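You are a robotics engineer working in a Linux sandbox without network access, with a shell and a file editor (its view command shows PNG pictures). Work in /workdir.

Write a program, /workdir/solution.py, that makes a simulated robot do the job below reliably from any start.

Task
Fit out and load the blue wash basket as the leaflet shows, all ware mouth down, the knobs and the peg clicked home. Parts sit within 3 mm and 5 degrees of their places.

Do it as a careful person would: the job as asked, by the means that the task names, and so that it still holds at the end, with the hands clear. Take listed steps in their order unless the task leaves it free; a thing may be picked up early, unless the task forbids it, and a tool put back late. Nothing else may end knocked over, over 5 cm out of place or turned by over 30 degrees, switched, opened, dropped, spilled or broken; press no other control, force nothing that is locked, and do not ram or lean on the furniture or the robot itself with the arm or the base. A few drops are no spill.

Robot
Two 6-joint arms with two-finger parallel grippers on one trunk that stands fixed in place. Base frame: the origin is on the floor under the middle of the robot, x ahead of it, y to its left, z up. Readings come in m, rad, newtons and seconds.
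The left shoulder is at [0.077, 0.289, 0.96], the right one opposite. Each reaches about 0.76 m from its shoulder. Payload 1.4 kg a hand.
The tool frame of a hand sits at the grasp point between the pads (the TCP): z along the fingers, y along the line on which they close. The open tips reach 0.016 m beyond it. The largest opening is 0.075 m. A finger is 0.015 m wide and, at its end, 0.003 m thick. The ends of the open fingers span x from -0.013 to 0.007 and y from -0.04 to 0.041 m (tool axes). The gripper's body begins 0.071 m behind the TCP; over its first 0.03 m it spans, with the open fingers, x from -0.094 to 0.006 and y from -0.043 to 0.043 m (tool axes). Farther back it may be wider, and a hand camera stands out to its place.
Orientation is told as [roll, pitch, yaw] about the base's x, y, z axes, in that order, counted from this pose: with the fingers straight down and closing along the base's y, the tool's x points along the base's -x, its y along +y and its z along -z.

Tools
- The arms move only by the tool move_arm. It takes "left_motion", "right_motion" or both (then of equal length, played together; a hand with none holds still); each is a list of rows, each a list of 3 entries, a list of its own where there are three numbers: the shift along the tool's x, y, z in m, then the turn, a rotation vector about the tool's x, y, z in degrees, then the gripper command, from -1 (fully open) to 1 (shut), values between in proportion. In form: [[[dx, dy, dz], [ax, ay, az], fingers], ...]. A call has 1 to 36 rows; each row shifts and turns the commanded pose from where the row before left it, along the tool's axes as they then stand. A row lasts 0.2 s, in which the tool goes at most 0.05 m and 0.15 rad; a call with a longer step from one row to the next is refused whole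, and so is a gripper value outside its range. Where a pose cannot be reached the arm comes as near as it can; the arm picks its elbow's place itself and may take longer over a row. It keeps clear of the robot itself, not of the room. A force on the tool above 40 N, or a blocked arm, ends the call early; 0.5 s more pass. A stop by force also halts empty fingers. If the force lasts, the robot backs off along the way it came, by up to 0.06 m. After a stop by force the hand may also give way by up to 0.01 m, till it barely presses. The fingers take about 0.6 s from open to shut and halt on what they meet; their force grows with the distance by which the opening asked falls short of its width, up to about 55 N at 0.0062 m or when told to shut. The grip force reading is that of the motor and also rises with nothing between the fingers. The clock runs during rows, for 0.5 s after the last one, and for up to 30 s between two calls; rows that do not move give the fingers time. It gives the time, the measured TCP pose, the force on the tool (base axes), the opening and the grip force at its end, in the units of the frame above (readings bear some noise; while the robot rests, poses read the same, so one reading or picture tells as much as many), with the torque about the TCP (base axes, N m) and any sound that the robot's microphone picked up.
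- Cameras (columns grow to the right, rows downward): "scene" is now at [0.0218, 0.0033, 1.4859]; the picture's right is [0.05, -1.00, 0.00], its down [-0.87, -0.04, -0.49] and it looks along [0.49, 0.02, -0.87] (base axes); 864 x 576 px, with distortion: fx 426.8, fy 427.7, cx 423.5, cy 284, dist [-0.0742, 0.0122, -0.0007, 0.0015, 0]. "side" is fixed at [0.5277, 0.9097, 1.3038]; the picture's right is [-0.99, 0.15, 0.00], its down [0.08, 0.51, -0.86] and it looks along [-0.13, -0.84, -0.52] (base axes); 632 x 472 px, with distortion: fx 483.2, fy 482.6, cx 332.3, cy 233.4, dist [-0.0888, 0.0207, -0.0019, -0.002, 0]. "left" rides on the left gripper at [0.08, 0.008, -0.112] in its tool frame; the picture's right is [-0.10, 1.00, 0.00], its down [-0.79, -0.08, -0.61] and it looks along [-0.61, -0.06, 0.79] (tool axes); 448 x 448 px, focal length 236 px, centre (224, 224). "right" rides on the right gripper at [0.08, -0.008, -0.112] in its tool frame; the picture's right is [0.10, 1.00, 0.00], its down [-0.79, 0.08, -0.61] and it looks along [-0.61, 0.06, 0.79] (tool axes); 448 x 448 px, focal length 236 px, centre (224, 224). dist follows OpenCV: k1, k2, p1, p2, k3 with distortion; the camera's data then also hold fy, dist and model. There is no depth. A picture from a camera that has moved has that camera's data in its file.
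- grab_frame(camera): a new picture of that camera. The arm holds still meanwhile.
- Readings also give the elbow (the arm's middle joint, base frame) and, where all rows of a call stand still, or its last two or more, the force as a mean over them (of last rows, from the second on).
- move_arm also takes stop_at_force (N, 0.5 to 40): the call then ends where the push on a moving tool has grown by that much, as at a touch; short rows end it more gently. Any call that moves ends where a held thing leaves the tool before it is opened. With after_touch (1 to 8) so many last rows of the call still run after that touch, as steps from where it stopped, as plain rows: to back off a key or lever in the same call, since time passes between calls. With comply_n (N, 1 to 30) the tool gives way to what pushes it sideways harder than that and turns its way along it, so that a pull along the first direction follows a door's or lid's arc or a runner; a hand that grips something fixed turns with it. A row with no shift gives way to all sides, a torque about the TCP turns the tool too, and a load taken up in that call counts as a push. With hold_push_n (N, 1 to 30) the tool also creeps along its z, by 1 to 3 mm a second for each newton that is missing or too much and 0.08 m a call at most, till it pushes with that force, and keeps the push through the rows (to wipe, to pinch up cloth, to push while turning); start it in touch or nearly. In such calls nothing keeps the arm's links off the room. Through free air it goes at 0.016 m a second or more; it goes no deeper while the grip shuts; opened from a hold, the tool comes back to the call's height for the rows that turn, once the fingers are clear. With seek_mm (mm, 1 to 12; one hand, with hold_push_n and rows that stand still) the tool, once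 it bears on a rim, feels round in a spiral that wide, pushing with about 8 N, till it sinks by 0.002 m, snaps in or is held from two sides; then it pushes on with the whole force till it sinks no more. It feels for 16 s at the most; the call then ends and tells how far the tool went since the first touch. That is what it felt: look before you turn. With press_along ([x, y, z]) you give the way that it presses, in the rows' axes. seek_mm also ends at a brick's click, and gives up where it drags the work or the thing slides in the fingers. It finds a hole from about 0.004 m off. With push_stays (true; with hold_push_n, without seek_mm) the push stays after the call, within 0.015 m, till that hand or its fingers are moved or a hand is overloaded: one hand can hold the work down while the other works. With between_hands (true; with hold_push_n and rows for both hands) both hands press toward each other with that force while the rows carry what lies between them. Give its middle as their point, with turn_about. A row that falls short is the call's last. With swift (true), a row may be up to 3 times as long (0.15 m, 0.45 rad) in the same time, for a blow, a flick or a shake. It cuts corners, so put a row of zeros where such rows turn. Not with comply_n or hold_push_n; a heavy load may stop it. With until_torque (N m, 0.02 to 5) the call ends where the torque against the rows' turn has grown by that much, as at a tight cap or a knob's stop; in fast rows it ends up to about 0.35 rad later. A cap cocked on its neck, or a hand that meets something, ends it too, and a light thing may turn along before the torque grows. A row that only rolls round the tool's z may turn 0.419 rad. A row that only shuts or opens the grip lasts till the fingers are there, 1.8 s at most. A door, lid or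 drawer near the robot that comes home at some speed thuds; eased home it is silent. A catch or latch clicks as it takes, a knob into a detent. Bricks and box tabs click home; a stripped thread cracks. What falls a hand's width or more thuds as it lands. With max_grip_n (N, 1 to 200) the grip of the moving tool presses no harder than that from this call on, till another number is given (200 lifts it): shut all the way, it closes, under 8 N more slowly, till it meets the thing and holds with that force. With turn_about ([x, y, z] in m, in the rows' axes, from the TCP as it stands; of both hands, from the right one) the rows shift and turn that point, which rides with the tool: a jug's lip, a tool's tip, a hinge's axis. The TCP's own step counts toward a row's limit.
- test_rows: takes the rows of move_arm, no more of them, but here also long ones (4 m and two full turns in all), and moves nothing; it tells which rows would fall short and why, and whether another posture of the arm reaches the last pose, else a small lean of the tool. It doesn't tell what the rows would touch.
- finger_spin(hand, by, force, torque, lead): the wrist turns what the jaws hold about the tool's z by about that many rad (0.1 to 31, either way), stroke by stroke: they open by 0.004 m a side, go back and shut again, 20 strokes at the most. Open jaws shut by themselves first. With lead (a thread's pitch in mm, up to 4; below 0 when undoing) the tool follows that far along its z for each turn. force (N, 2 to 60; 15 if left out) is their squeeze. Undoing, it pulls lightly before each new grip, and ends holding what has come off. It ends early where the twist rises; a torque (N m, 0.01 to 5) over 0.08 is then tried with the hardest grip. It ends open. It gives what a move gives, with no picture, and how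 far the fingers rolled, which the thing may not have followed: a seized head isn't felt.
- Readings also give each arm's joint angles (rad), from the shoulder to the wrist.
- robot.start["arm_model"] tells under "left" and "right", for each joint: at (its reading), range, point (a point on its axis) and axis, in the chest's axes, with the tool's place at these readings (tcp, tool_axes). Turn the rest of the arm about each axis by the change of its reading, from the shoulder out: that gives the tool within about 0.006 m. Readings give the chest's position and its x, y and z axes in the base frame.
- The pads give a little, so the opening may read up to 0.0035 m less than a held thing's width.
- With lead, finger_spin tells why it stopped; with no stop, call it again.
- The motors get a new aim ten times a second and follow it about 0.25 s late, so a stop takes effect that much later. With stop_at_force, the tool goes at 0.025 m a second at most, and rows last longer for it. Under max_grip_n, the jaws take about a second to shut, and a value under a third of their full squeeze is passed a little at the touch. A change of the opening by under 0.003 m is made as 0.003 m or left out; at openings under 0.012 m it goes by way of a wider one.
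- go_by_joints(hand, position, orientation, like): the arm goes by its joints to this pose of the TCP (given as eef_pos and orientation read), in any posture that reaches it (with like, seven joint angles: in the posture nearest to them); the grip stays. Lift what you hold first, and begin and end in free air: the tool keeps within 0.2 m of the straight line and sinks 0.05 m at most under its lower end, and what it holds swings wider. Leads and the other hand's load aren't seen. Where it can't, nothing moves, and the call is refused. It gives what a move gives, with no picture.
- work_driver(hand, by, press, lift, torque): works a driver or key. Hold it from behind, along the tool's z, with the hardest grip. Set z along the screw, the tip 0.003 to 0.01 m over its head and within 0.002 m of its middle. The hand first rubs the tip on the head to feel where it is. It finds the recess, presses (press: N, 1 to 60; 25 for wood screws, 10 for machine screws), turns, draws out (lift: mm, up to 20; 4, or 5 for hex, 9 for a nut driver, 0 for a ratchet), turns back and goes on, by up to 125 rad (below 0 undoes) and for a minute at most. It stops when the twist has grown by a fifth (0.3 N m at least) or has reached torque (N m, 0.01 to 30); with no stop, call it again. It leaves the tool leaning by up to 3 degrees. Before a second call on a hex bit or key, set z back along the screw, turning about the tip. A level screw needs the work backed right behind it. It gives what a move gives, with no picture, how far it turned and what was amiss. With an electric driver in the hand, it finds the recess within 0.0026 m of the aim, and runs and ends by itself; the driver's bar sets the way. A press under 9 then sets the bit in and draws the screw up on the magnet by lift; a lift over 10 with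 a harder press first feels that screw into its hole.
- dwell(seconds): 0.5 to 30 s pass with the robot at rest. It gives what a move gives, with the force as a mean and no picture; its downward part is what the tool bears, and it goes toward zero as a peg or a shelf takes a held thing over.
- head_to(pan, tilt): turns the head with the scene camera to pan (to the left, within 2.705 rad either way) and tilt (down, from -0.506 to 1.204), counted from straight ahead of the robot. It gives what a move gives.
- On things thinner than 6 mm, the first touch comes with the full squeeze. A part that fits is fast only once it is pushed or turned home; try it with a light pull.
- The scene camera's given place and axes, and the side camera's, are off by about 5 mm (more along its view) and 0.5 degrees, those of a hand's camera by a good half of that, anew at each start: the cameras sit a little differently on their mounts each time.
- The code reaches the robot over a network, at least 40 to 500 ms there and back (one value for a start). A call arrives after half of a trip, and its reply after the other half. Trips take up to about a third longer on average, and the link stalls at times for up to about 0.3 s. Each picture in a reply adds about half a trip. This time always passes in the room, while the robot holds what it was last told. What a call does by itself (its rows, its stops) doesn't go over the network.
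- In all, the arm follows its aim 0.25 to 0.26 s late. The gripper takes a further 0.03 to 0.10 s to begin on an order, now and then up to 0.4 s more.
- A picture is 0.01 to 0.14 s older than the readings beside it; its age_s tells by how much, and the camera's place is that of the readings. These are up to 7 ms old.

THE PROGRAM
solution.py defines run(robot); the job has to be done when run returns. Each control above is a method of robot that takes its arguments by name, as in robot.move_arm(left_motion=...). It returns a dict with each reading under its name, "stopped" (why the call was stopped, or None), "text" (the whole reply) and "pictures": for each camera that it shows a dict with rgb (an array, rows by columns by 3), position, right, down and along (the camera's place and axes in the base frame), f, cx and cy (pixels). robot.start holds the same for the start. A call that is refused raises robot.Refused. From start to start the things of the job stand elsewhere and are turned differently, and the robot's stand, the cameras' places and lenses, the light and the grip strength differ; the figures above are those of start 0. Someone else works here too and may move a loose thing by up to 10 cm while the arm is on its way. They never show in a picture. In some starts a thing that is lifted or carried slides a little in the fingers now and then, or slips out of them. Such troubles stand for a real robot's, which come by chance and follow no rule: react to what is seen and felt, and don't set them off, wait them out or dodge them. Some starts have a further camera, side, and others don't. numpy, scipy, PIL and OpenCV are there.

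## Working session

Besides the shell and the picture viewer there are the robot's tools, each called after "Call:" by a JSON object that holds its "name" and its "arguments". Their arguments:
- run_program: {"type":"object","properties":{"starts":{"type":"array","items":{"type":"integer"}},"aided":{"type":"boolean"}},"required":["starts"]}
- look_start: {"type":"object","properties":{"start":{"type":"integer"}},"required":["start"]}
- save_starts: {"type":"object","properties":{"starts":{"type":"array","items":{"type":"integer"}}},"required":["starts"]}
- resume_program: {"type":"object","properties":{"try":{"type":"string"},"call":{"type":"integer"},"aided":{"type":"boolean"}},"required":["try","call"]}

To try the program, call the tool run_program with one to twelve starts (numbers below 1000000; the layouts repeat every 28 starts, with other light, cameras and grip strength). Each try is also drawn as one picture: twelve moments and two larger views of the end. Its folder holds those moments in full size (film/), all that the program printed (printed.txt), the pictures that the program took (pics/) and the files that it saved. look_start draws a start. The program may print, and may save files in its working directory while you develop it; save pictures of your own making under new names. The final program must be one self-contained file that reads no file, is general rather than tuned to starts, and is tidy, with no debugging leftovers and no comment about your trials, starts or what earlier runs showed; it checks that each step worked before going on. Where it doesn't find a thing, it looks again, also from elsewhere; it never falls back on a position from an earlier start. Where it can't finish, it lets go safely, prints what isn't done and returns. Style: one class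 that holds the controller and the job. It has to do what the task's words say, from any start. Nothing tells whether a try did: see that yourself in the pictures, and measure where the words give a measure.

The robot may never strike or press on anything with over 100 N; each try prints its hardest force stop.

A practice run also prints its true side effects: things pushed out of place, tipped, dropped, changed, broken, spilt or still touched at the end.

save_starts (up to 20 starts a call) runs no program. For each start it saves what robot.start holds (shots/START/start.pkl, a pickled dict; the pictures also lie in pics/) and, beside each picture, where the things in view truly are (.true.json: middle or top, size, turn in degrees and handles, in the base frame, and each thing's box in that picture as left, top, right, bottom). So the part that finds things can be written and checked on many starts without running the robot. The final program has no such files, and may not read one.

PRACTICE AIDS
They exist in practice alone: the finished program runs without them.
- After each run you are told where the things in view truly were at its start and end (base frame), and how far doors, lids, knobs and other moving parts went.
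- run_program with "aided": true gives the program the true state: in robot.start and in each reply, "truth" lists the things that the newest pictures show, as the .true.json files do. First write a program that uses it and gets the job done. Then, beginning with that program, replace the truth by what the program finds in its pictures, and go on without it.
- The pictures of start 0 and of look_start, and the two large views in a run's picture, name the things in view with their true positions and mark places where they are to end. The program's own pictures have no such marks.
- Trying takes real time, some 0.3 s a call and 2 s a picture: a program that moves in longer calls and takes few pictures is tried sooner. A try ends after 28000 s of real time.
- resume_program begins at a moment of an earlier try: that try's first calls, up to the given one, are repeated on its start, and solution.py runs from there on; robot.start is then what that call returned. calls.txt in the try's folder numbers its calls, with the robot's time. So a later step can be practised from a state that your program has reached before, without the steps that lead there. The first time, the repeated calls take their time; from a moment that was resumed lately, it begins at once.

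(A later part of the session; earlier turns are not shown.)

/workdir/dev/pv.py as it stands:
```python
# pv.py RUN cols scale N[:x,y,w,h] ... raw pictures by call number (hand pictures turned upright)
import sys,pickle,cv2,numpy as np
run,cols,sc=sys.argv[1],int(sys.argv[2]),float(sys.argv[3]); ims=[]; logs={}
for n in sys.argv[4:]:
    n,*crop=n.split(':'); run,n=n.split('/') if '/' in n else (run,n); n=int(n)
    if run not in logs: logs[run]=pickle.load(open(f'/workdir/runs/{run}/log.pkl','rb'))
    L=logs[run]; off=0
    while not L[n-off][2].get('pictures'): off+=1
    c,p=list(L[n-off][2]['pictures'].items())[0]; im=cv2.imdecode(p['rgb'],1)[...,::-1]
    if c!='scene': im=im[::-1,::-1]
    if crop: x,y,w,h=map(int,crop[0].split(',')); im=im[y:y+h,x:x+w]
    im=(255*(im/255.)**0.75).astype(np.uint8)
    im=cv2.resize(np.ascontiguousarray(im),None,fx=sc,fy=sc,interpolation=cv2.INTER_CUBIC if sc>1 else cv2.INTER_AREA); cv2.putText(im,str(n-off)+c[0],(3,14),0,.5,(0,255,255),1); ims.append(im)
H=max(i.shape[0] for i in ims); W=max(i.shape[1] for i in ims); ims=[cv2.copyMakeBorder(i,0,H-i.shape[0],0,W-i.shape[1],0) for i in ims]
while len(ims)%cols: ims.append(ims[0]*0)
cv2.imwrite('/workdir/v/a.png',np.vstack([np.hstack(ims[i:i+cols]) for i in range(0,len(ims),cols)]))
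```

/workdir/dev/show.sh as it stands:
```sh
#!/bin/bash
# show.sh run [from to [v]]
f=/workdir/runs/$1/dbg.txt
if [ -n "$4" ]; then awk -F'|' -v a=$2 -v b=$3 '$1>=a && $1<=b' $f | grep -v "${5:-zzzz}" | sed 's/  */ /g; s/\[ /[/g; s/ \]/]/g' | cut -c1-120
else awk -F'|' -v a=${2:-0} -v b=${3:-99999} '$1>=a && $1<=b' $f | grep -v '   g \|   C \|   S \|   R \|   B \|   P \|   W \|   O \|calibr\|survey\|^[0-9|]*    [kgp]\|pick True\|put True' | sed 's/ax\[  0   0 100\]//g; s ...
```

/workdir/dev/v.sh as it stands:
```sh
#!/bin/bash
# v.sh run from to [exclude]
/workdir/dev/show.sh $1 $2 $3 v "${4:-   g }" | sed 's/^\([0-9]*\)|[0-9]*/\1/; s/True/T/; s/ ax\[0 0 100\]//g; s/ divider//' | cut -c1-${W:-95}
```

Call:
{"name": "run_program", "arguments": {"starts": [320,323,328,329,312,321,331,334]}}

```text
start 320: the program ran to its end; ended at 2105 s after 700 calls; force stops 0; side effects: none; picture: runs/036_start320/film.png
truly, at the start (base frame, m): wash basket middle [0.487, 0.145, 0.789], turned 115.0 degrees; lower divider middle [0.4, 0.445, 0.767], turned -90.0 degrees; upper divider middle [0.468, 0.445, 0.767], turned -90.0 degrees; lower divider middle [0.434, 0.445, 0.767], turned -90.0 degrees; upper divider middle [0.502, 0.445, 0.767], turned -90.0 degrees; sauce pot middle [0.568, -0.16, 0.779], turned -90.0 degrees; sauce pot middle [0.485, -0.077, 0.779], turned -90.0 degrees; sauce pot middle [0.651, -0.243, 0.779], turned -90.0 degrees; tasting cup middle [0.485, -0.243, 0.781], turned -90.0 degrees; tasting cup middle [0.651, -0.077, 0.781], turned -90.0 degrees; tasting cup middle [0.485, -0.16, 0.781], turned -90.0 degrees; milk pot middle [0.568, -0.243, 0.779], turned -90.0 degrees; milk pot middle [0.568, -0.077, 0.779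], turned -90.0 degrees; milk pot middle [0.651, -0.16, 0.779], turned -90.0 degrees; hold-down grid middle [0.664, 0.507, 0.761], turned 103.0 degrees; lock knob middle [0.361, -0.087, 0.75], turned 59.0 degrees
truly, at the end (base frame, m): wash basket middle [0.431, 0.102, 0.789], turned -90.0 degrees; lower divider middle [0.475, 0.102, 0.767], turned 90.0 degrees; upper divider middle [0.441, 0.135, 0.767], turned -180.0 degrees; lower divider middle [0.407, 0.102, 0.767], turned 90.0 degrees; upper divider middle [0.441, 0.069, 0.767], turned -180.0 degrees; sauce pot middle [0.505, 0.102, 0.779], turned -54.0 degrees; sauce pot middle [0.505, 0.168, 0.779], turned -90.0 degrees; sauce pot middle [0.507, 0.038, 0.779], turned -50.0 degrees; tasting cup middle [0.442, 0.166, 0.781], turned -56.0 degrees; tasting cup middle [0.442, 0.043, 0.784], turned -51.0 degrees; tasting cup middle [0.445, 0.107, 0.781], turned -60.0 degrees; milk pot middle [0.568, -0.243, 0.779], turned -90.0 degrees; milk pot middle [0.568, -0.077, 0.779], turned -90.0 degrees; milk pot middle [0.651, -0.16, 0.779], turned -90.0 degrees; hold-down grid middle [0.664, 0.507, 0.761], turned 103.0 degrees; lock knob middle [0.361, -0.087, 0.75], turned 59.0 degrees
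Not done: 1 x tasting cup
Not done: 3 x milk pot
Not done: 1 x grid
Not done: 2 x knob
cpu 590 calls 700

start 323: the program ran to its end; ended at 1797 s after 899 calls; force stops 0; side effects: none; picture: runs/036_start323/film.png
truly, at the start (base frame, m): wash basket middle [0.426, 0.02, 0.789], turned -3.0 degrees; lower divider middle [0.36, 0.308, 0.767], turned -90.0 degrees; upper divider middle [0.428, 0.307, 0.767], turned -90.0 degrees; lower divider middle [0.394, 0.308, 0.767], turned -90.0 degrees; upper divider middle [0.462, 0.307, 0.767], turned -90.0 degrees; sauce pot middle [0.518, -0.26, 0.779], turned -90.0 degrees; sauce pot middle [0.435, -0.177, 0.779], turned -90.0 degrees; sauce pot middle [0.601, -0.343, 0.779], turned -90.0 degrees; tasting cup middle [0.435, -0.343, 0.781], turned -90.0 degrees; tasting cup middle [0.601, -0.177, 0.781], turned -90.0 degrees; tasting cup middle [0.435, -0.26, 0.781], turned -90.0 degrees; milk pot middle [0.518, -0.343, 0.779], turned -90.0 degrees; milk pot middle [0.518, -0.177, 0.779], turned -90.0 degrees; milk pot middle [0.601, -0.26, 0.779], turned -90.0 degrees; hold-down grid middle [0.575, 0.307, 0.761], turned -90.0 degrees; lock knob middle [0.314, -0.133, 0.754], turned -63.0 degrees
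truly, at the end (base frame, m): wash basket middle [0.39, 0.009, 0.789], turned -89.0 degrees; lower divider middle [0.433, 0.01, 0.767], turned -89.0 degrees; upper divider middle [0.399, 0.042, 0.767], turned 1.0 degrees; lower divider middle [0.367, 0.008, 0.767], turned -89.0 degrees; upper divider middle [0.401, -0.024, 0.767], turned 1.0 degrees; sauce pot middle [0.464, 0.01, 0.779], turned -59.0 degrees; sauce pot middle [0.465, 0.076, 0.779], turned -69.0 degrees; sauce pot middle [0.468, -0.054, 0.779], turned -59.0 degrees; tasting cup middle [0.401, 0.01, 0.781], turned -42.0 degrees; tasting cup middle [0.403, -0.055, 0.781], turned -17.0 degrees; tasting cup middle [0.399, 0.073, 0.781], turned -150.0 degrees; milk pot middle [0.334, 0.007, 0.779], turned -40.0 degrees; milk pot middle [0.335, 0.072, 0.779], turned -59.0 degrees; milk pot middle [0.338, -0.058, 0.779], turned -34.0 degrees; hold-down grid middle [0.401, 0.01, 0.833], turned -88.0 degrees; lock knob middle [0.403, -0.102, 0.835], turned -163.0 degrees
cpu 300 calls 899

start 328: the program ran to its end; ended at 1726 s after 914 calls; force stops 0; side effects: none; picture: runs/036_start328/film.png
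truly, at the start (base frame, m): wash basket middle [0.521, 0.035, 0.789], turned -96.0 degrees; lower divider middle [0.4, 0.345, 0.767], turned -90.0 degrees; upper divider middle [0.468, 0.345, 0.767], turned -90.0 degrees; lower divider middle [0.434, 0.345, 0.767], turned -90.0 degrees; upper divider middle [0.502, 0.345, 0.767], turned -90.0 degrees; sauce pot middle [0.568, -0.26, 0.779], turned -90.0 degrees; sauce pot middle [0.485, -0.177, 0.779], turned -90.0 degrees; sauce pot middle [0.651, -0.343, 0.779], turned -90.0 degrees; tasting cup middle [0.485, -0.343, 0.781], turned -90.0 degrees; tasting cup middle [0.651, -0.177, 0.781], turned -90.0 degrees; tasting cup middle [0.485, -0.26, 0.781], turned -90.0 degrees; milk pot middle [0.568, -0.343, 0.779], turned -90.0 degrees; milk pot middle [0.568, -0.177, 0.779], turned -90.0 degrees; milk pot middle [0.651, -0.26, 0.779], turned -90.0 degrees; hold-down grid middle [0.63, 0.36, 0.761], turned 92.0 degrees; lock knob middle [0.369, -0.117, 0.751], turned 24.0 degrees
truly, at the end (base frame, m): wash basket middle [0.433, 0.019, 0.789], turned -91.0 degrees; lower divider middle [0.476, 0.018, 0.767], turned 89.0 degrees; upper divider middle [0.444, 0.051, 0.767], turned 179.0 degrees; lower divider middle [0.41, 0.019, 0.767], turned 89.0 degrees; upper divider middle [0.443, -0.015, 0.767], turned 179.0 degrees; sauce pot middle [0.51, 0.082, 0.779], turned -55.0 degrees; sauce pot middle [0.509, 0.017, 0.779], turned -72.0 degrees; sauce pot middle [0.508, -0.048, 0.779], turned -43.0 degrees; tasting cup middle [0.445, 0.084, 0.781], turned -23.0 degrees; tasting cup middle [0.442, -0.046, 0.781], turned -152.0 degrees; tasting cup middle [0.443, 0.019, 0.781], turned -58.0 degrees; milk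 pot middle [0.38, 0.085, 0.779], turned -36.0 degrees; milk pot middle [0.379, 0.021, 0.779], turned -52.0 degrees; milk pot middle [0.377, -0.046, 0.779], turned -53.0 degrees; hold-down grid middle [0.444, 0.019, 0.833], turned 89.0 degrees; lock knob middle [0.442, -0.093, 0.835], turned -57.0 degrees
cpu 262 calls 914

start 329: the program ran to its end; ended at 1604 s after 764 calls; force stops 0; side effects: none; picture: runs/036_start329/film.png
truly, at the start (base frame, m): wash basket middle [0.517, 0.035, 0.789], turned 177.0 degrees; lower divider middle [0.407, 0.381, 0.767], turned -93.0 degrees; upper divider middle [0.475, 0.377, 0.767], turned -93.0 degrees; lower divider middle [0.441, 0.379, 0.767], turned -93.0 degrees; upper divider middle [0.509, 0.376, 0.767], turned -93.0 degrees; sauce pot middle [0.568, -0.26, 0.779], turned -90.0 degrees; sauce pot middle [0.485, -0.177, 0.779], turned -90.0 degrees; sauce pot middle [0.651, -0.343, 0.779], turned -90.0 degrees; tasting cup middle [0.485, -0.343, 0.781], turned -90.0 degrees; tasting cup middle [0.651, -0.177, 0.781], turned -90.0 degrees; tasting cup middle [0.485, -0.26, 0.781], turned -90.0 degrees; milk pot middle [0.568, -0.343, 0.779], turned -90.0 degrees; milk pot middle [0.568, -0.177, 0.779], turned -90.0 degrees; milk pot middle [0.651, -0.26, 0.779], turned -90.0 degrees; hold-down grid middle [0.68, 0.424, 0.761], turned -165.0 degrees; lock knob middle [0.364, -0.177, 0.754], turned -12.0 degrees
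truly, at the end (base frame, m): wash basket middle [0.438, 0.004, 0.789], turned -90.0 degrees; lower divider middle [0.481, 0.004, 0.767], turned 90.0 degrees; upper divider middle [0.448, 0.037, 0.767], turned 180.0 degrees; lower divider middle [0.416, 0.004, 0.767], turned 90.0 degrees; upper divider middle [0.449, -0.028, 0.767], turned 180.0 degrees; sauce pot middle [0.513, 0.004, 0.779], turned -53.0 degrees; sauce pot middle [0.514, 0.069, 0.779], turned -68.0 degrees; sauce pot middle [0.513, -0.061, 0.779], turned -39.0 degrees; tasting cup middle [0.449, 0.07, 0.781], turned -29.0 degrees; tasting cup middle [0.447, -0.061, 0.781], turned -153.0 degrees; tasting cup middle [0.45, 0.005, 0.781], turned -51.0 degrees; milk pot middle [0.384, 0.071, 0.779], turned -35.0 degrees; milk pot middle [0.384, 0.003, 0.779], turned -52.0 degrees; milk pot middle [0.383, -0.062, 0.779], turned -44.0 degrees; hold-down grid middle [0.449, 0.003, 0.833], turned 90.0 degrees; lock knob middle [0.448, -0.107, 0.835], turned 18.0 degrees
cpu 268 calls 764

start 312: the program ran to its end; ended at 1544 s after 842 calls; force stops 0; side effects: none; picture: runs/036_start312/film.png
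truly, at the start (base frame, m): wash basket middle [0.493, 0.07, 0.789], turned -90.0 degrees; lower divider middle [0.349, 0.424, 0.767], turned -93.0 degrees; upper divider middle [0.417, 0.42, 0.767], turned -93.0 degrees; lower divider middle [0.383, 0.422, 0.767], turned -93.0 degrees; upper divider middle [0.451, 0.418, 0.767], turned -93.0 degrees; sauce pot middle [0.518, -0.21, 0.779], turned -90.0 degrees; sauce pot middle [0.435, -0.127, 0.779], turned -90.0 degrees; sauce pot middle [0.601, -0.293, 0.779], turned -90.0 degrees; tasting cup middle [0.435, -0.293, 0.781], turned -90.0 degrees; tasting cup middle [0.601, -0.127, 0.781], turned -90.0 degrees; tasting cup middle [0.435, -0.21, 0.781], turned -90.0 degrees; milk pot middle [0.518, -0.293, 0.779], turned -90.0 degrees; milk pot middle [0.518, -0.127, 0.779], turned -90.0 degrees; milk pot middle [0.601, -0.21, 0.779], turned -90.0 degrees; hold-down grid middle [0.564, 0.411, 0.761], turned -93.0 degrees; lock knob middle [0.33, -0.07, 0.75], turned -86.0 degrees
truly, at the end (base frame, m): wash basket middle [0.403, 0.065, 0.789], turned -91.0 degrees; lower divider middle [0.445, 0.064, 0.767], turned 89.0 degrees; upper divider middle [0.413, 0.097, 0.767], turned 180.0 degrees; lower divider middle [0.38, 0.065, 0.767], turned 89.0 degrees; upper divider middle [0.412, 0.032, 0.767], turned 179.0 degrees; sauce pot middle [0.478, 0.062, 0.779], turned -62.0 degrees; sauce pot middle [0.479, 0.127, 0.779], turned -78.0 degrees; sauce pot middle [0.478, -0.001, 0.779], turned -63.0 degrees; tasting cup middle [0.414, 0.129, 0.781], turned -42.0 degrees; tasting cup middle [0.413, 0.0, 0.781], turned -24.0 degrees; tasting cup middle [0.413, 0.064, 0.781], turned -64.0 degrees; milk pot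 middle [0.349, 0.13, 0.779], turned -40.0 degrees; milk pot middle [0.348, 0.064, 0.779], turned -68.0 degrees; milk pot middle [0.348, 0.0, 0.779], turned -46.0 degrees; hold-down grid middle [0.413, 0.064, 0.833], turned -91.0 degrees; lock knob middle [0.414, 0.176, 0.835], turned -9.0 degrees
cpu 241 calls 842

start 321: the program ran to its end; ended at 1905 s after 870 calls; force stops 0; side effects: none; picture: runs/036_start321/film.png
truly, at the start (base frame, m): wash basket middle [0.459, 0.143, 0.789], turned 21.0 degrees; lower divider middle [0.301, 0.453, 0.767], turned -92.0 degrees; upper divider middle [0.369, 0.45, 0.767], turned -92.0 degrees; lower divider middle [0.335, 0.452, 0.767], turned -92.0 degrees; upper divider middle [0.403, 0.449, 0.767], turned -92.0 degrees; sauce pot middle [0.468, -0.16, 0.779], turned -90.0 degrees; sauce pot middle [0.385, -0.077, 0.779], turned -90.0 degrees; sauce pot middle [0.551, -0.243, 0.779], turned -90.0 degrees; tasting cup middle [0.385, -0.243, 0.781], turned -90.0 degrees; tasting cup middle [0.551, -0.077, 0.781], turned -90.0 degrees; tasting cup middle [0.385, -0.16, 0.781], turned -90.0 degrees; milk pot middle [0.468, -0.243, 0.779], turned -90.0 degrees; milk pot middle [0.468, -0.077, 0.779], turned -90.0 degrees; milk pot middle [0.551, -0.16, 0.779], turned -90.0 degrees; hold-down grid middle [0.597, 0.503, 0.761], turned -19.0 degrees; lock knob middle [0.257, -0.054, 0.751], turned 76.0 degrees
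truly, at the end (base frame, m): wash basket middle [0.387, 0.105, 0.789], turned -89.0 degrees; lower divider middle [0.43, 0.106, 0.767], turned 91.0 degrees; upper divider middle [0.397, 0.138, 0.767], turned -179.0 degrees; lower divider middle [0.364, 0.105, 0.767], turned 91.0 degrees; upper divider middle [0.398, 0.073, 0.767], turned -179.0 degrees; sauce pot middle [0.461, 0.172, 0.779], turned -57.0 degrees; sauce pot middle [0.463, 0.042, 0.779], turned -44.0 degrees; sauce pot middle [0.463, 0.107, 0.779], turned -50.0 degrees; tasting cup middle [0.398, 0.106, 0.781], turned -48.0 degrees; tasting cup middle [0.399, 0.041, 0.781], turned -111.0 degrees; tasting cup middle [0.396, 0.17, 0.781], turned -59.0 degrees; milk pot middle [0.334, 0.103, 0.779], turned -51.0 degrees; milk pot middle [0.331, 0.17, 0.779], turned -67.0 degrees; milk pot middle [0.334, 0.038, 0.779], turned -39.0 degrees; hold-down grid middle [0.398, 0.105, 0.833], turned -89.0 degrees; lock knob middle [0.4, -0.006, 0.835], turned -20.0 degrees
cpu 394 calls 870

start 331: the program ran to its end; ended at 1685 s after 858 calls; force stops 0; side effects: none; picture: runs/036_start331/film.png
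truly, at the start (base frame, m): wash basket middle [0.482, -0.012, 0.789], turned 149.0 degrees; lower divider middle [0.415, 0.298, 0.767], turned -90.0 degrees; upper divider middle [0.483, 0.298, 0.767], turned -90.0 degrees; lower divider middle [0.449, 0.298, 0.767], turned -90.0 degrees; upper divider middle [0.517, 0.299, 0.767], turned -90.0 degrees; sauce pot middle [0.568, -0.31, 0.779], turned -90.0 degrees; sauce pot middle [0.485, -0.227, 0.779], turned -90.0 degrees; sauce pot middle [0.651, -0.393, 0.779], turned -90.0 degrees; tasting cup middle [0.485, -0.393, 0.781], turned -90.0 degrees; tasting cup middle [0.651, -0.227, 0.781], turned -90.0 degrees; tasting cup middle [0.485, -0.31, 0.781], turned -90.0 degrees; milk pot middle [0.568, -0.393, 0.779], turned -90.0 degrees; milk pot middle [0.568, -0.227, 0.779], turned -90.0 degrees; milk pot middle [0.651, -0.31, 0.779], turned -90.0 degrees; hold-down grid middle [0.663, 0.342, 0.761], turned -88.0 degrees; lock knob middle [0.41, -0.227, 0.758], turned -90.0 degrees
truly, at the end (base frame, m): wash basket middle [0.436, 0.012, 0.789], turned -92.0 degrees; lower divider middle [0.413, 0.012, 0.767], turned -92.0 degrees; upper divider middle [0.445, -0.021, 0.767], turned -2.0 degrees; lower divider middle [0.479, 0.01, 0.767], turned -92.0 degrees; upper divider middle [0.447, 0.044, 0.767], turned -2.0 degrees; sauce pot middle [0.511, 0.01, 0.779], turned -39.0 degrees; sauce pot middle [0.513, 0.074, 0.779], turned -66.0 degrees; sauce pot middle [0.509, -0.056, 0.779], turned -41.0 degrees; tasting cup middle [0.446, 0.011, 0.781], turned -44.0 degrees; tasting cup middle [0.442, -0.054, 0.781], turned -169.0 degrees; tasting cup middle [0.447, 0.076, 0.781], turned -32.0 degrees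; milk pot middle [0.381, 0.012, 0.779], turned -31.0 degrees; milk pot middle [0.384, 0.078, 0.779], turned -53.0 degrees; milk pot middle [0.378, -0.051, 0.779], turned -46.0 degrees; hold-down grid middle [0.447, 0.011, 0.833], turned -92.0 degrees; lock knob middle [0.45, 0.123, 0.835], turned -178.0 degrees
cpu 260 calls 858

start 334: the program ran to its end; ended at 1540 s after 832 calls; force stops 0; side effects: none; picture: runs/036_start334/film.png
truly, at the start (base frame, m): wash basket middle [0.55, 0.144, 0.789], turned -1.0 degrees; lower divider middle [0.409, 0.452, 0.767], turned -91.0 degrees; upper divider middle [0.477, 0.451, 0.767], turned -91.0 degrees; lower divider middle [0.443, 0.452, 0.767], turned -91.0 degrees; upper divider middle [0.511, 0.451, 0.767], turned -91.0 degrees; sauce pot middle [0.579, -0.165, 0.779], turned -88.0 degrees; sauce pot middle [0.493, -0.084, 0.779], turned -88.0 degrees; sauce pot middle [0.664, -0.246, 0.779], turned -88.0 degrees; tasting cup middle [0.498, -0.25, 0.781], turned -88.0 degrees; tasting cup middle [0.659, -0.08, 0.781], turned -88.0 degrees; tasting cup middle [0.496, -0.167, 0.781], turned -88.0 degrees; milk pot middle [0.581, -0.248, 0.779], turned -88.0 degrees; milk pot middle [0.576, -0.082, 0.779], turned -88.0 degrees; milk pot middle [0.662, -0.163, 0.779], turned -88.0 degrees; hold-down grid middle [0.624, 0.45, 0.761], turned -91.0 degrees; lock knob middle [0.381, -0.024, 0.75], turned 8.0 degrees
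truly, at the end (base frame, m): wash basket middle [0.444, 0.122, 0.789], turned -90.0 degrees; lower divider middle [0.487, 0.122, 0.767], turned 91.0 degrees; upper divider middle [0.453, 0.155, 0.767], turned -180.0 degrees; lower divider middle [0.421, 0.121, 0.767], turned 91.0 degrees; upper divider middle [0.454, 0.089, 0.767], turned -180.0 degrees; sauce pot middle [0.52, 0.121, 0.779], turned -48.0 degrees; sauce pot middle [0.519, 0.188, 0.779], turned -88.0 degrees; sauce pot middle [0.518, 0.058, 0.779], turned -63.0 degrees; tasting cup middle [0.453, 0.187, 0.781], turned -40.0 degrees; tasting cup middle [0.454, 0.056, 0.781], turned -139.0 degrees; tasting cup middle [0.455, 0.123, 0.781], turned -60.0 degrees; milk pot middle [0.387, 0.185, 0.779], turned -51.0 degrees; milk pot middle [0.389, 0.122, 0.779], turned -66.0 degrees; milk pot middle [0.388, 0.056, 0.779], turned -59.0 degrees; hold-down grid middle [0.455, 0.121, 0.833], turned -90.0 degrees; lock knob middle [0.453, 0.233, 0.835], turned 80.0 degrees
cpu 262 calls 832
```

```bash
cd /workdir; W=150 dev/v.sh 036_start320 470 700 | grep -v " W l\| B r T\| B l T" | head -130
```

```text
473 pick False open 55.4 F 0
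478 P r milk table T 0.84 n33 [0.4 -0.7 0.][-0. 0. -0.]
478 P r milk table False 0.00 n0 [0. 0. 0.][0. 0. 0.]
478 P r knob table T 0.77 n37 [0.3 -0.1 0.][0. -0.1 -0.]
478 P r knob table T 0.96 n49 [-2.4 -0.3 0.1][0. 0. 0.]
478 examine tasting cup T [447 23 786] ax[-52 10 -85] t28
478 PLAN tasting cup [447 23 786] ax[-52 10 -85] left tilt -105 w39 -> stage [623 39 771] ax[0 88 -47] t15
483 P l tasti basket T 0.79 n104 [0.5 -0.4 -0.8][-0.2 -0.1 -0.3]
489 pick False open 54.7 F 0
494 P r milk table T 0.85 n34 [0.1 0.4 0.][-0. 0. -0.]
494 P r milk table False 0.00 n0 [0. 0. 0.][0. 0. 0.]
494 P r knob table T 0.71 n32 [2.4 0.4 0.1][-0. -0. 0.]
494 P r knob table T 0.92 n47 [-2. -0.6 0.][0. 0. -0.]
494 examine tasting cup T [447 22 786] ax[-51 10 -85] t10
494 PLAN tasting cup [447 22 786] ax[-51 10 -85] right tilt -90 w39 -> stage [442 -161 773] ax[50 -87 0] t23
497 P r tasti basket T 0.79 n99 [0.3 -1.3 -1.7][-0. 0.1 -0.4]
504 pick False open 54.0 F 0
509 P r milk table T 0.84 n33 [0. -0.2 -0.][-0. 0. -0.]
509 P r milk table False 0.00 n0 [0. 0. 0.][0. 0. 0.]
509 P r knob table T 0.76 n39 [2. 0.7 0.][-0. -0. 0.]
509 P r knob table T 0.96 n51 [-1.9 -0.7 0.][-0. 0. -0.]
509 examine tasting cup T [447 22 786] ax[-52 10 -85] t12
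509 PLAN tasting cup [447 22 786] ax[-52 10 -85] right tilt 120 w39 -> stage [442 -161 773] ax[50 -87 0] t23
512 P r tasti basket T 0.96 n86 [-0.1 0.5 -0.][0.2 -0. 0.4]
518 pick False open 55.3 F 0
523 P r milk table T 0.87 n33 [-0.1 -0.2 -0.][-0. 0. 0.]
523 P r milk table False 0.00 n0 [0. 0. 0.][0. 0. 0.]
523 P r knob table T 0.78 n44 [1.8 0.2 0.][0. -0. 0.]
523 P r knob table T 0.95 n49 [-1.8 -0.1 0.][-0. -0. -0.]
523 examine tasting cup T [447 20 786] ax[-53 11 -84] t12
523 PLAN tasting cup [447 20 786] ax[-53 11 -84] right tilt -105 w39 -> stage [482 -201 773] ax[0 100 0] t17
526 P r tasti basket T 0.74 n117 [-0.5 0.8 -0.4][0.6 -0.3 0.4]
533 pick False open 54.5 F 0
538 P r milk table T 0.88 n33 [0.3 0.1 0.][0. 0. -0.]
538 P r milk table False 0.00 n0 [0. 0. 0.][0. 0. 0.]
538 P r knob table T 0.75 n42 [1.8 0.5 0.][0. -0. 0.]
538 P r knob table T 0.96 n50 [-1.9 -0.1 0.][0. 0. -0.]
538 examine tasting cup T [446 20 786] ax[-54 12 -83] t7
538 PLAN tasting cup [446 20 786] ax[-54 12 -83] right tilt -90 w39 -> stage [442 -161 773] ax[50 -87 0] t11
541 B r False 0.40 0.43 n27 [0. -0. -0.][0. -0. 0.]
548 B r False 0.21 0.27 n95 [0. 0. 0.][-0. -0. -0.]
550 refind False [398 87 740] -90
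550 pick False open 56.5 F 0
554 B l False 0.11 0.15 n33 [0. -0. -0.][0. 0. 0.]
561 refind T [442 92 740] -90
561 drag T 4 [442 92 740] -90 goal [440 89 740]
561 PLAN tasting cup [447 20 786] ax[-54 12 -83] left tilt -120 w39 -> stage [623 99 771] ax[0 88 -47] t12
564 P l tasti basket T 0.92 n117 [-0.1 0.9 -0.7][0.2 0.3 0.8]
572 pick False open 55.1 F 0
578 P r milk table T 0.88 n34 [0.3 -0.1 -0.][-0. 0. -0.]
578 P r milk table False 0.00 n0 [0. 0. 0.][0. 0. 0.]
578 P r knob table T 0.76 n39 [2.2 0.1 0.1][0. -0. 0.]
578 P r knob table T 0.95 n50 [-1.6 -0.5 0.][0. 0. 0.]
578 examine tasting cup T [446 20 785] ax[-55 10 -83] t8
578 PLAN tasting cup [446 20 785] ax[-55 10 -83] right tilt 105 w39 -> stage [442 -161 773] ax[50 -87 0] t14
581 P r tasti basket T 0.79 n86 [0.1 0.4 -0.3][-0.1 0.1 0.3]
590 pick False open 54.7 F 0
596 P r milk table T 0.87 n31 [-0.6 -0.2 -0.][0. 0. -0.1]
596 P r milk table False 0.00 n0 [0. 0. 0.][0. 0. 0.]
596 P r knob table T 0.79 n47 [1.1 0.1 0.][0. -0. 0.]
596 P r knob table T 0.94 n50 [-1.4 -0.2 0.][0. 0. -0.]
596 examine tasting cup T [445 20 785] ax[-56 10 -82] t8
596 PLAN tasting cup [445 20 785] ax[-56 10 -82] left tilt -135 w39 -> stage [482 -201 779] ax[0 -88 -47] t15
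600 P l tasti basket T 0.88 n107 [0.3 0.8 -0.4][0.2 0. 0.7]
607 pick False open 54.9 F 0
612 P r milk table T 0.89 n35 [0.7 0.2 0.][0. -0. -0.1]
612 P r milk table False 0.00 n0 [0. 0. 0.][0. 0. 0.]
612 P r knob table T 0.78 n40 [1.8 0.3 0.][0. -0. 0.]
612 P r knob table T 0.95 n49 [-1.4 -0.5 0.][0. 0. -0.]
612 examine tasting cup T [445 20 785] ax[-57 10 -81] t9
612 PLAN tasting cup [445 20 785] ax[-57 10 -81] left tilt -120 w39 -> stage [623 99 771] ax[0 88 -47] t19
616 P l tasti basket T 0.91 n109 [0.1 0.3 -0.4][0. 0.2 0.2]
623 pick False open 54.9 F 0
628 P r milk table T 0.90 n30 [-0.9 0.3 -0.][-0. 0. 0.]
628 P r milk table False 0.00 n0 [0. 0. 0.][0. 0. 0.]
628 P r knob table T 0.75 n42 [1.1 0.6 0.][0. 0. -0.]
628 P r knob table T 0.95 n49 [-1.2 -0.4 0.][0. 0. -0.]
628 examine tasting cup T [444 30 785] ax[-55 -33 -77] t25
628 PLAN tasting cup [444 30 785] ax[-55 -33 -77] right tilt -120 w39 -> stage [482 -201 773] ax[0 100 0] t15
631 P r tasti basket T 0.85 n100 [-0.1 0. -0.5][1. 0.5 0.3]
637 pick False open 54.5 F 0
643 P l milk table False 0.00 n0 [0. 0. 0.][0. 0. 0.]
643 P l milk table T 0.87 n105 [-1.3 0.5 0.][0. 0. -0.1]
643 P l knob table False 0.00 n0 [0. 0. 0.][0. 0. 0.]
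643 P l knob table False 0.00 n0 [0. 0. 0.][0. 0. 0.]
643 examine tasting cup T [444 31 786] ax[-57 -30 -77] t22
649 P r knob table T 0.84 n52 [-0.4 2.5 -0.9][-0.3 -0.3 -0.1]
649 P r knob table T 0.71 n47 [1.5 0.1 0.3][0.2 -0.1 -0.2]
649 examine knob T [362 -99 750] t7
649 PLAN tasting cup [444 31 786] ax[-57 -30 -77] right tilt -120 w39 -> stage [482 -201 773] ax[0 100 0] t15
652 P r tasti basket T 0.81 n97 [0.1 0.2 -0.7][0.1 0. 0.7]
658 pick False open 55.3 F 0
663 P l milk table False 0.00 n0 [0. 0. 0.][0. 0. 0.]
663 P l milk table T 0.86 n98 [1.2 0.2 -0.][0. 0. -0.1]
663 P l knob table False 0.00 n0 [0. 0. 0.][0. 0. 0.]
663 P l knob table False 0.00 n0 [0. 0. 0.][0. 0. 0.]
663 examine tasting cup T [444 31 785] ax[-57 -32 -75] t22
669 P r knob table T 0.83 n52 [-1.2 -0.3 -0.1][-0.3 -0.3 -0.1]
669 P r knob table T 0.68 n46 [1. 0.3 0.2][-0. -0.1 -0.1]
669 examine knob T [362 -99 750] t6
669 PLAN tasting cup [444 31 785] ax[-57 -32 -75] left tilt 135 w39 -> stage [442 -101 779] ax[44 -76 -47] t14
674 P l tasti basket T 0.88 n83 [0.6 0.3 -0.2][-0. -0. -0.1]
680 pick False open 54.7 F 0
685 P l milk table False 0.00 n0 [0. 0. 0.][0. 0. 0.]
685 P l milk table T 0.88 n100 [-0.8 -0.4 -0.1][0. 0. -0.1]
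685 P l knob table False 0.00 n0 [0. 0. 0.][0. 0. 0.]
685 P l knob table False 0.00 n0 [0. 0. 0.][0. 0. 0.]
685 examine tasting cup T [443 31 785] ax[-58 -32 -75] t6
690 P r knob table T 0.84 n57 [-0.6 -0.1 -0.1][-0.1 -0.2 -0.1]
690 P r knob table T 0.73 n49 [0.2 0.4 0.3][0.5 0. -0.2]
690 examine knob T [361 -99 750] t6
690 PLAN tasting cup [443 31 785] ax[-58 -32 -75] right tilt -105 w39 -> stage [482 -201 773] ax[0 100 0] t11
693 P r tasti basket T 0.90 n109 [0.3 0.6 -1.1][0.9 0.2 1.4]
699 pick False open 55.4 F 0
699 STEP tasting cup False
```

View /workdir/runs/036_start320/film.png

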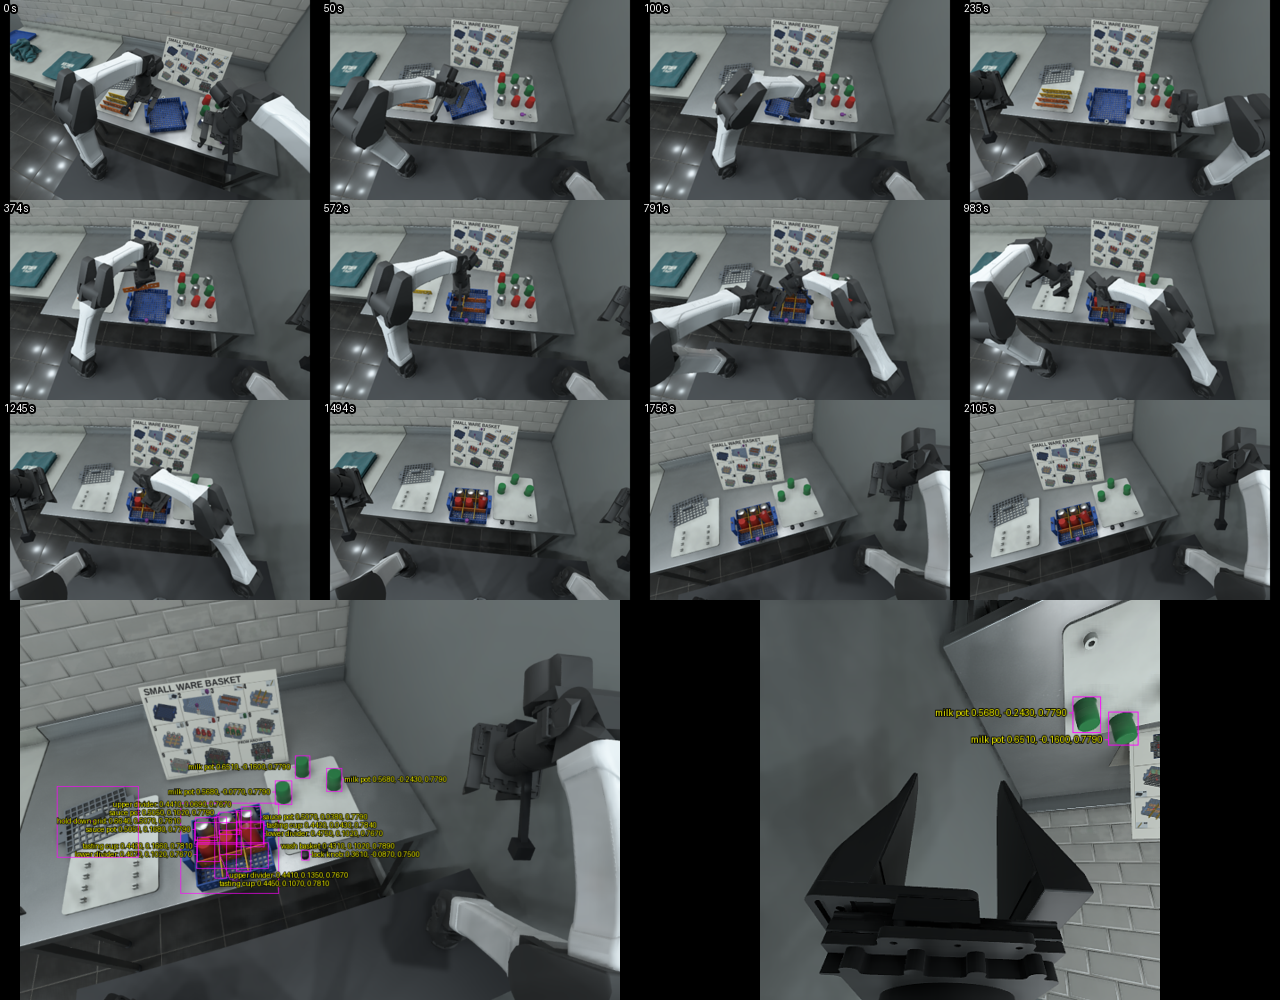

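```bash
cd /workdir; W=150 dev/v.sh 036_start320 425 475 | grep -v " W l\| B r T\| B l T\|milk table\|knob table" | head -50; awk -F'|' '$1>=463 && $1<=505' runs/036_start320/dbg.txt | grep " g \|pick\|STOP" | cut -c1-150; python3 dev/pv.py 036_start320 3 1.0 461 463 466 476 478 497
```

```text
426 P r tasti right T 0.88 n94 [0.3 0.2 -0.5][0.1 0.2 0.]
428 P l tasti right T 0.86 n32 [-0.3 -0.7 1.1][0.3 -0.2 0.1]
428 O T [[-1.4, -1.6, 55.4]]
435 C T 3 [-0.8 -0.9 1.8] yaw 0.2 [-1.5 -0.6 1.8]
435 put T
439 P r tasti basket T 0.92 n64 [0.3 0.2 0.][-0.3 -0. 0.]
439 CHECK tasting cup T [0.5 -0.4 0.] 
439 PLAN tasting cup [650 -92 781] right tilt 43 w39 -> place [442 31 780] t20
442 P r tasti table T 0.90 n138 [3.3 2. -0.2][-0. -0. -0.2]
446 pick T open 39.1 F 8
448 P r tasti right T 0.91 n106 [0.2 0.1 -1.1][-0.4 -0.1 0.1]
450 P r tasti right False 0.21 n37 [0. 0. 0.][0. 0. 0.]
452 P l tasti right False 0.19 n12 [0. 0. 0.][0. 0. 0.]
452 O T [[-0.4, 1.0, 51.5]]
454 STOP stopped in row 6 (right hand): the held thing left the tool; the commanded pose is now the measured one
454 put False
455 set_aside T
463 examine tasting cup T [449 25 784] ax[-49 14 -86] t28
463 PLAN tasting cup [449 25 784] ax[-49 14 -86] right tilt -105 w39 -> stage [482 -201 773] ax[0 100 0] t16
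466 P r tasti basket T 0.75 n115 [-0.2 -0.2 0.7][-0.3 0.4 0.7]
473 pick False open 55.4 F 0
467|1106     g True [0.1 0.5 0.3][ 0.3 -0.4 -0.2] z89.6 [0.4 0.4 0. ]
468|1108     g True [1.6 3.7 3.1][ 0.7 -0.6  0. ] z70.5 [0.1 1.2 1.6]
469|1110     g True [1.4 3.7 1.8][ 0.6 -0.4  0.2] z69.2 [-1.1  1.5  2.7]
472|1115     g True [-0.6  0.7 -5.1][0.2 0.7 0. ] z84.2 [ 0.4 -0.3 -0.6]
473|1117     g True [ 1.3 -0.5 -1.7][-0.3 -0.2 -0.1] z112.5 [ 0.7  2.1 -0.1]
473|1117  pick False open 55.4 F 0
484|1183     g True [-0.   1.  -0.3][0.  0.2 0.2] z88.0 [-0.2 -0.7  0.5]
485|1184     g True [0.7 0.6 1.9][-0.  -0.2 -0.1] z68.7 [-0.7 -0.1  1.1]
488|1190     g True [ 0.8 -0.9  1.1][ 0.  -0.1 -0.1] z89.5 [-0.2 -0.2 -0.7]
489|1191     g True [ 1.2 -0.1  0.7][-0.2 -0.3  0. ] z120.2 [-0.4 -0.1 -1. ]
489|1191  pick False open 54.7 F 0
498|1257     g True [1.7 2.8 0.3][ 0.3 -0.2 -0. ] z70.4 [ 0.  -1.3  0.5]
499|1258     g True [-1.4 -1.7 -2.7][-0.2  0.1  0.1] z67.4 [-0.1 -0.9 -0.6]
500|1260     g True [-0.1  0.8  0.7][ 0.3 -0.2 -0.1] z70.8 [-0.2 -0.9  0.4]
501|1262     g True [2.9 2.6 8.2][ 0.6 -1.  -0.1] z56.3 [-0.6 -0.8  2.5]
502|1264     g True [3.1 0.1 7.5][ 0.1 -0.9 -0.2] z55.7 [ 0.2 -0.6  2.6]
503|1265     g True [ 1.2 -1.  -4. ][-0.7  0.3 -0.2] z66.1 [ 0.4 -0.1 -1.1]
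504|1267     g True [-0.6  0.5 -3.6][-0.3  0.6 -0.1] z92.4 [ 0.3 -0.1 -0.3]
504|1267  pick False open 54.0 F 0
```

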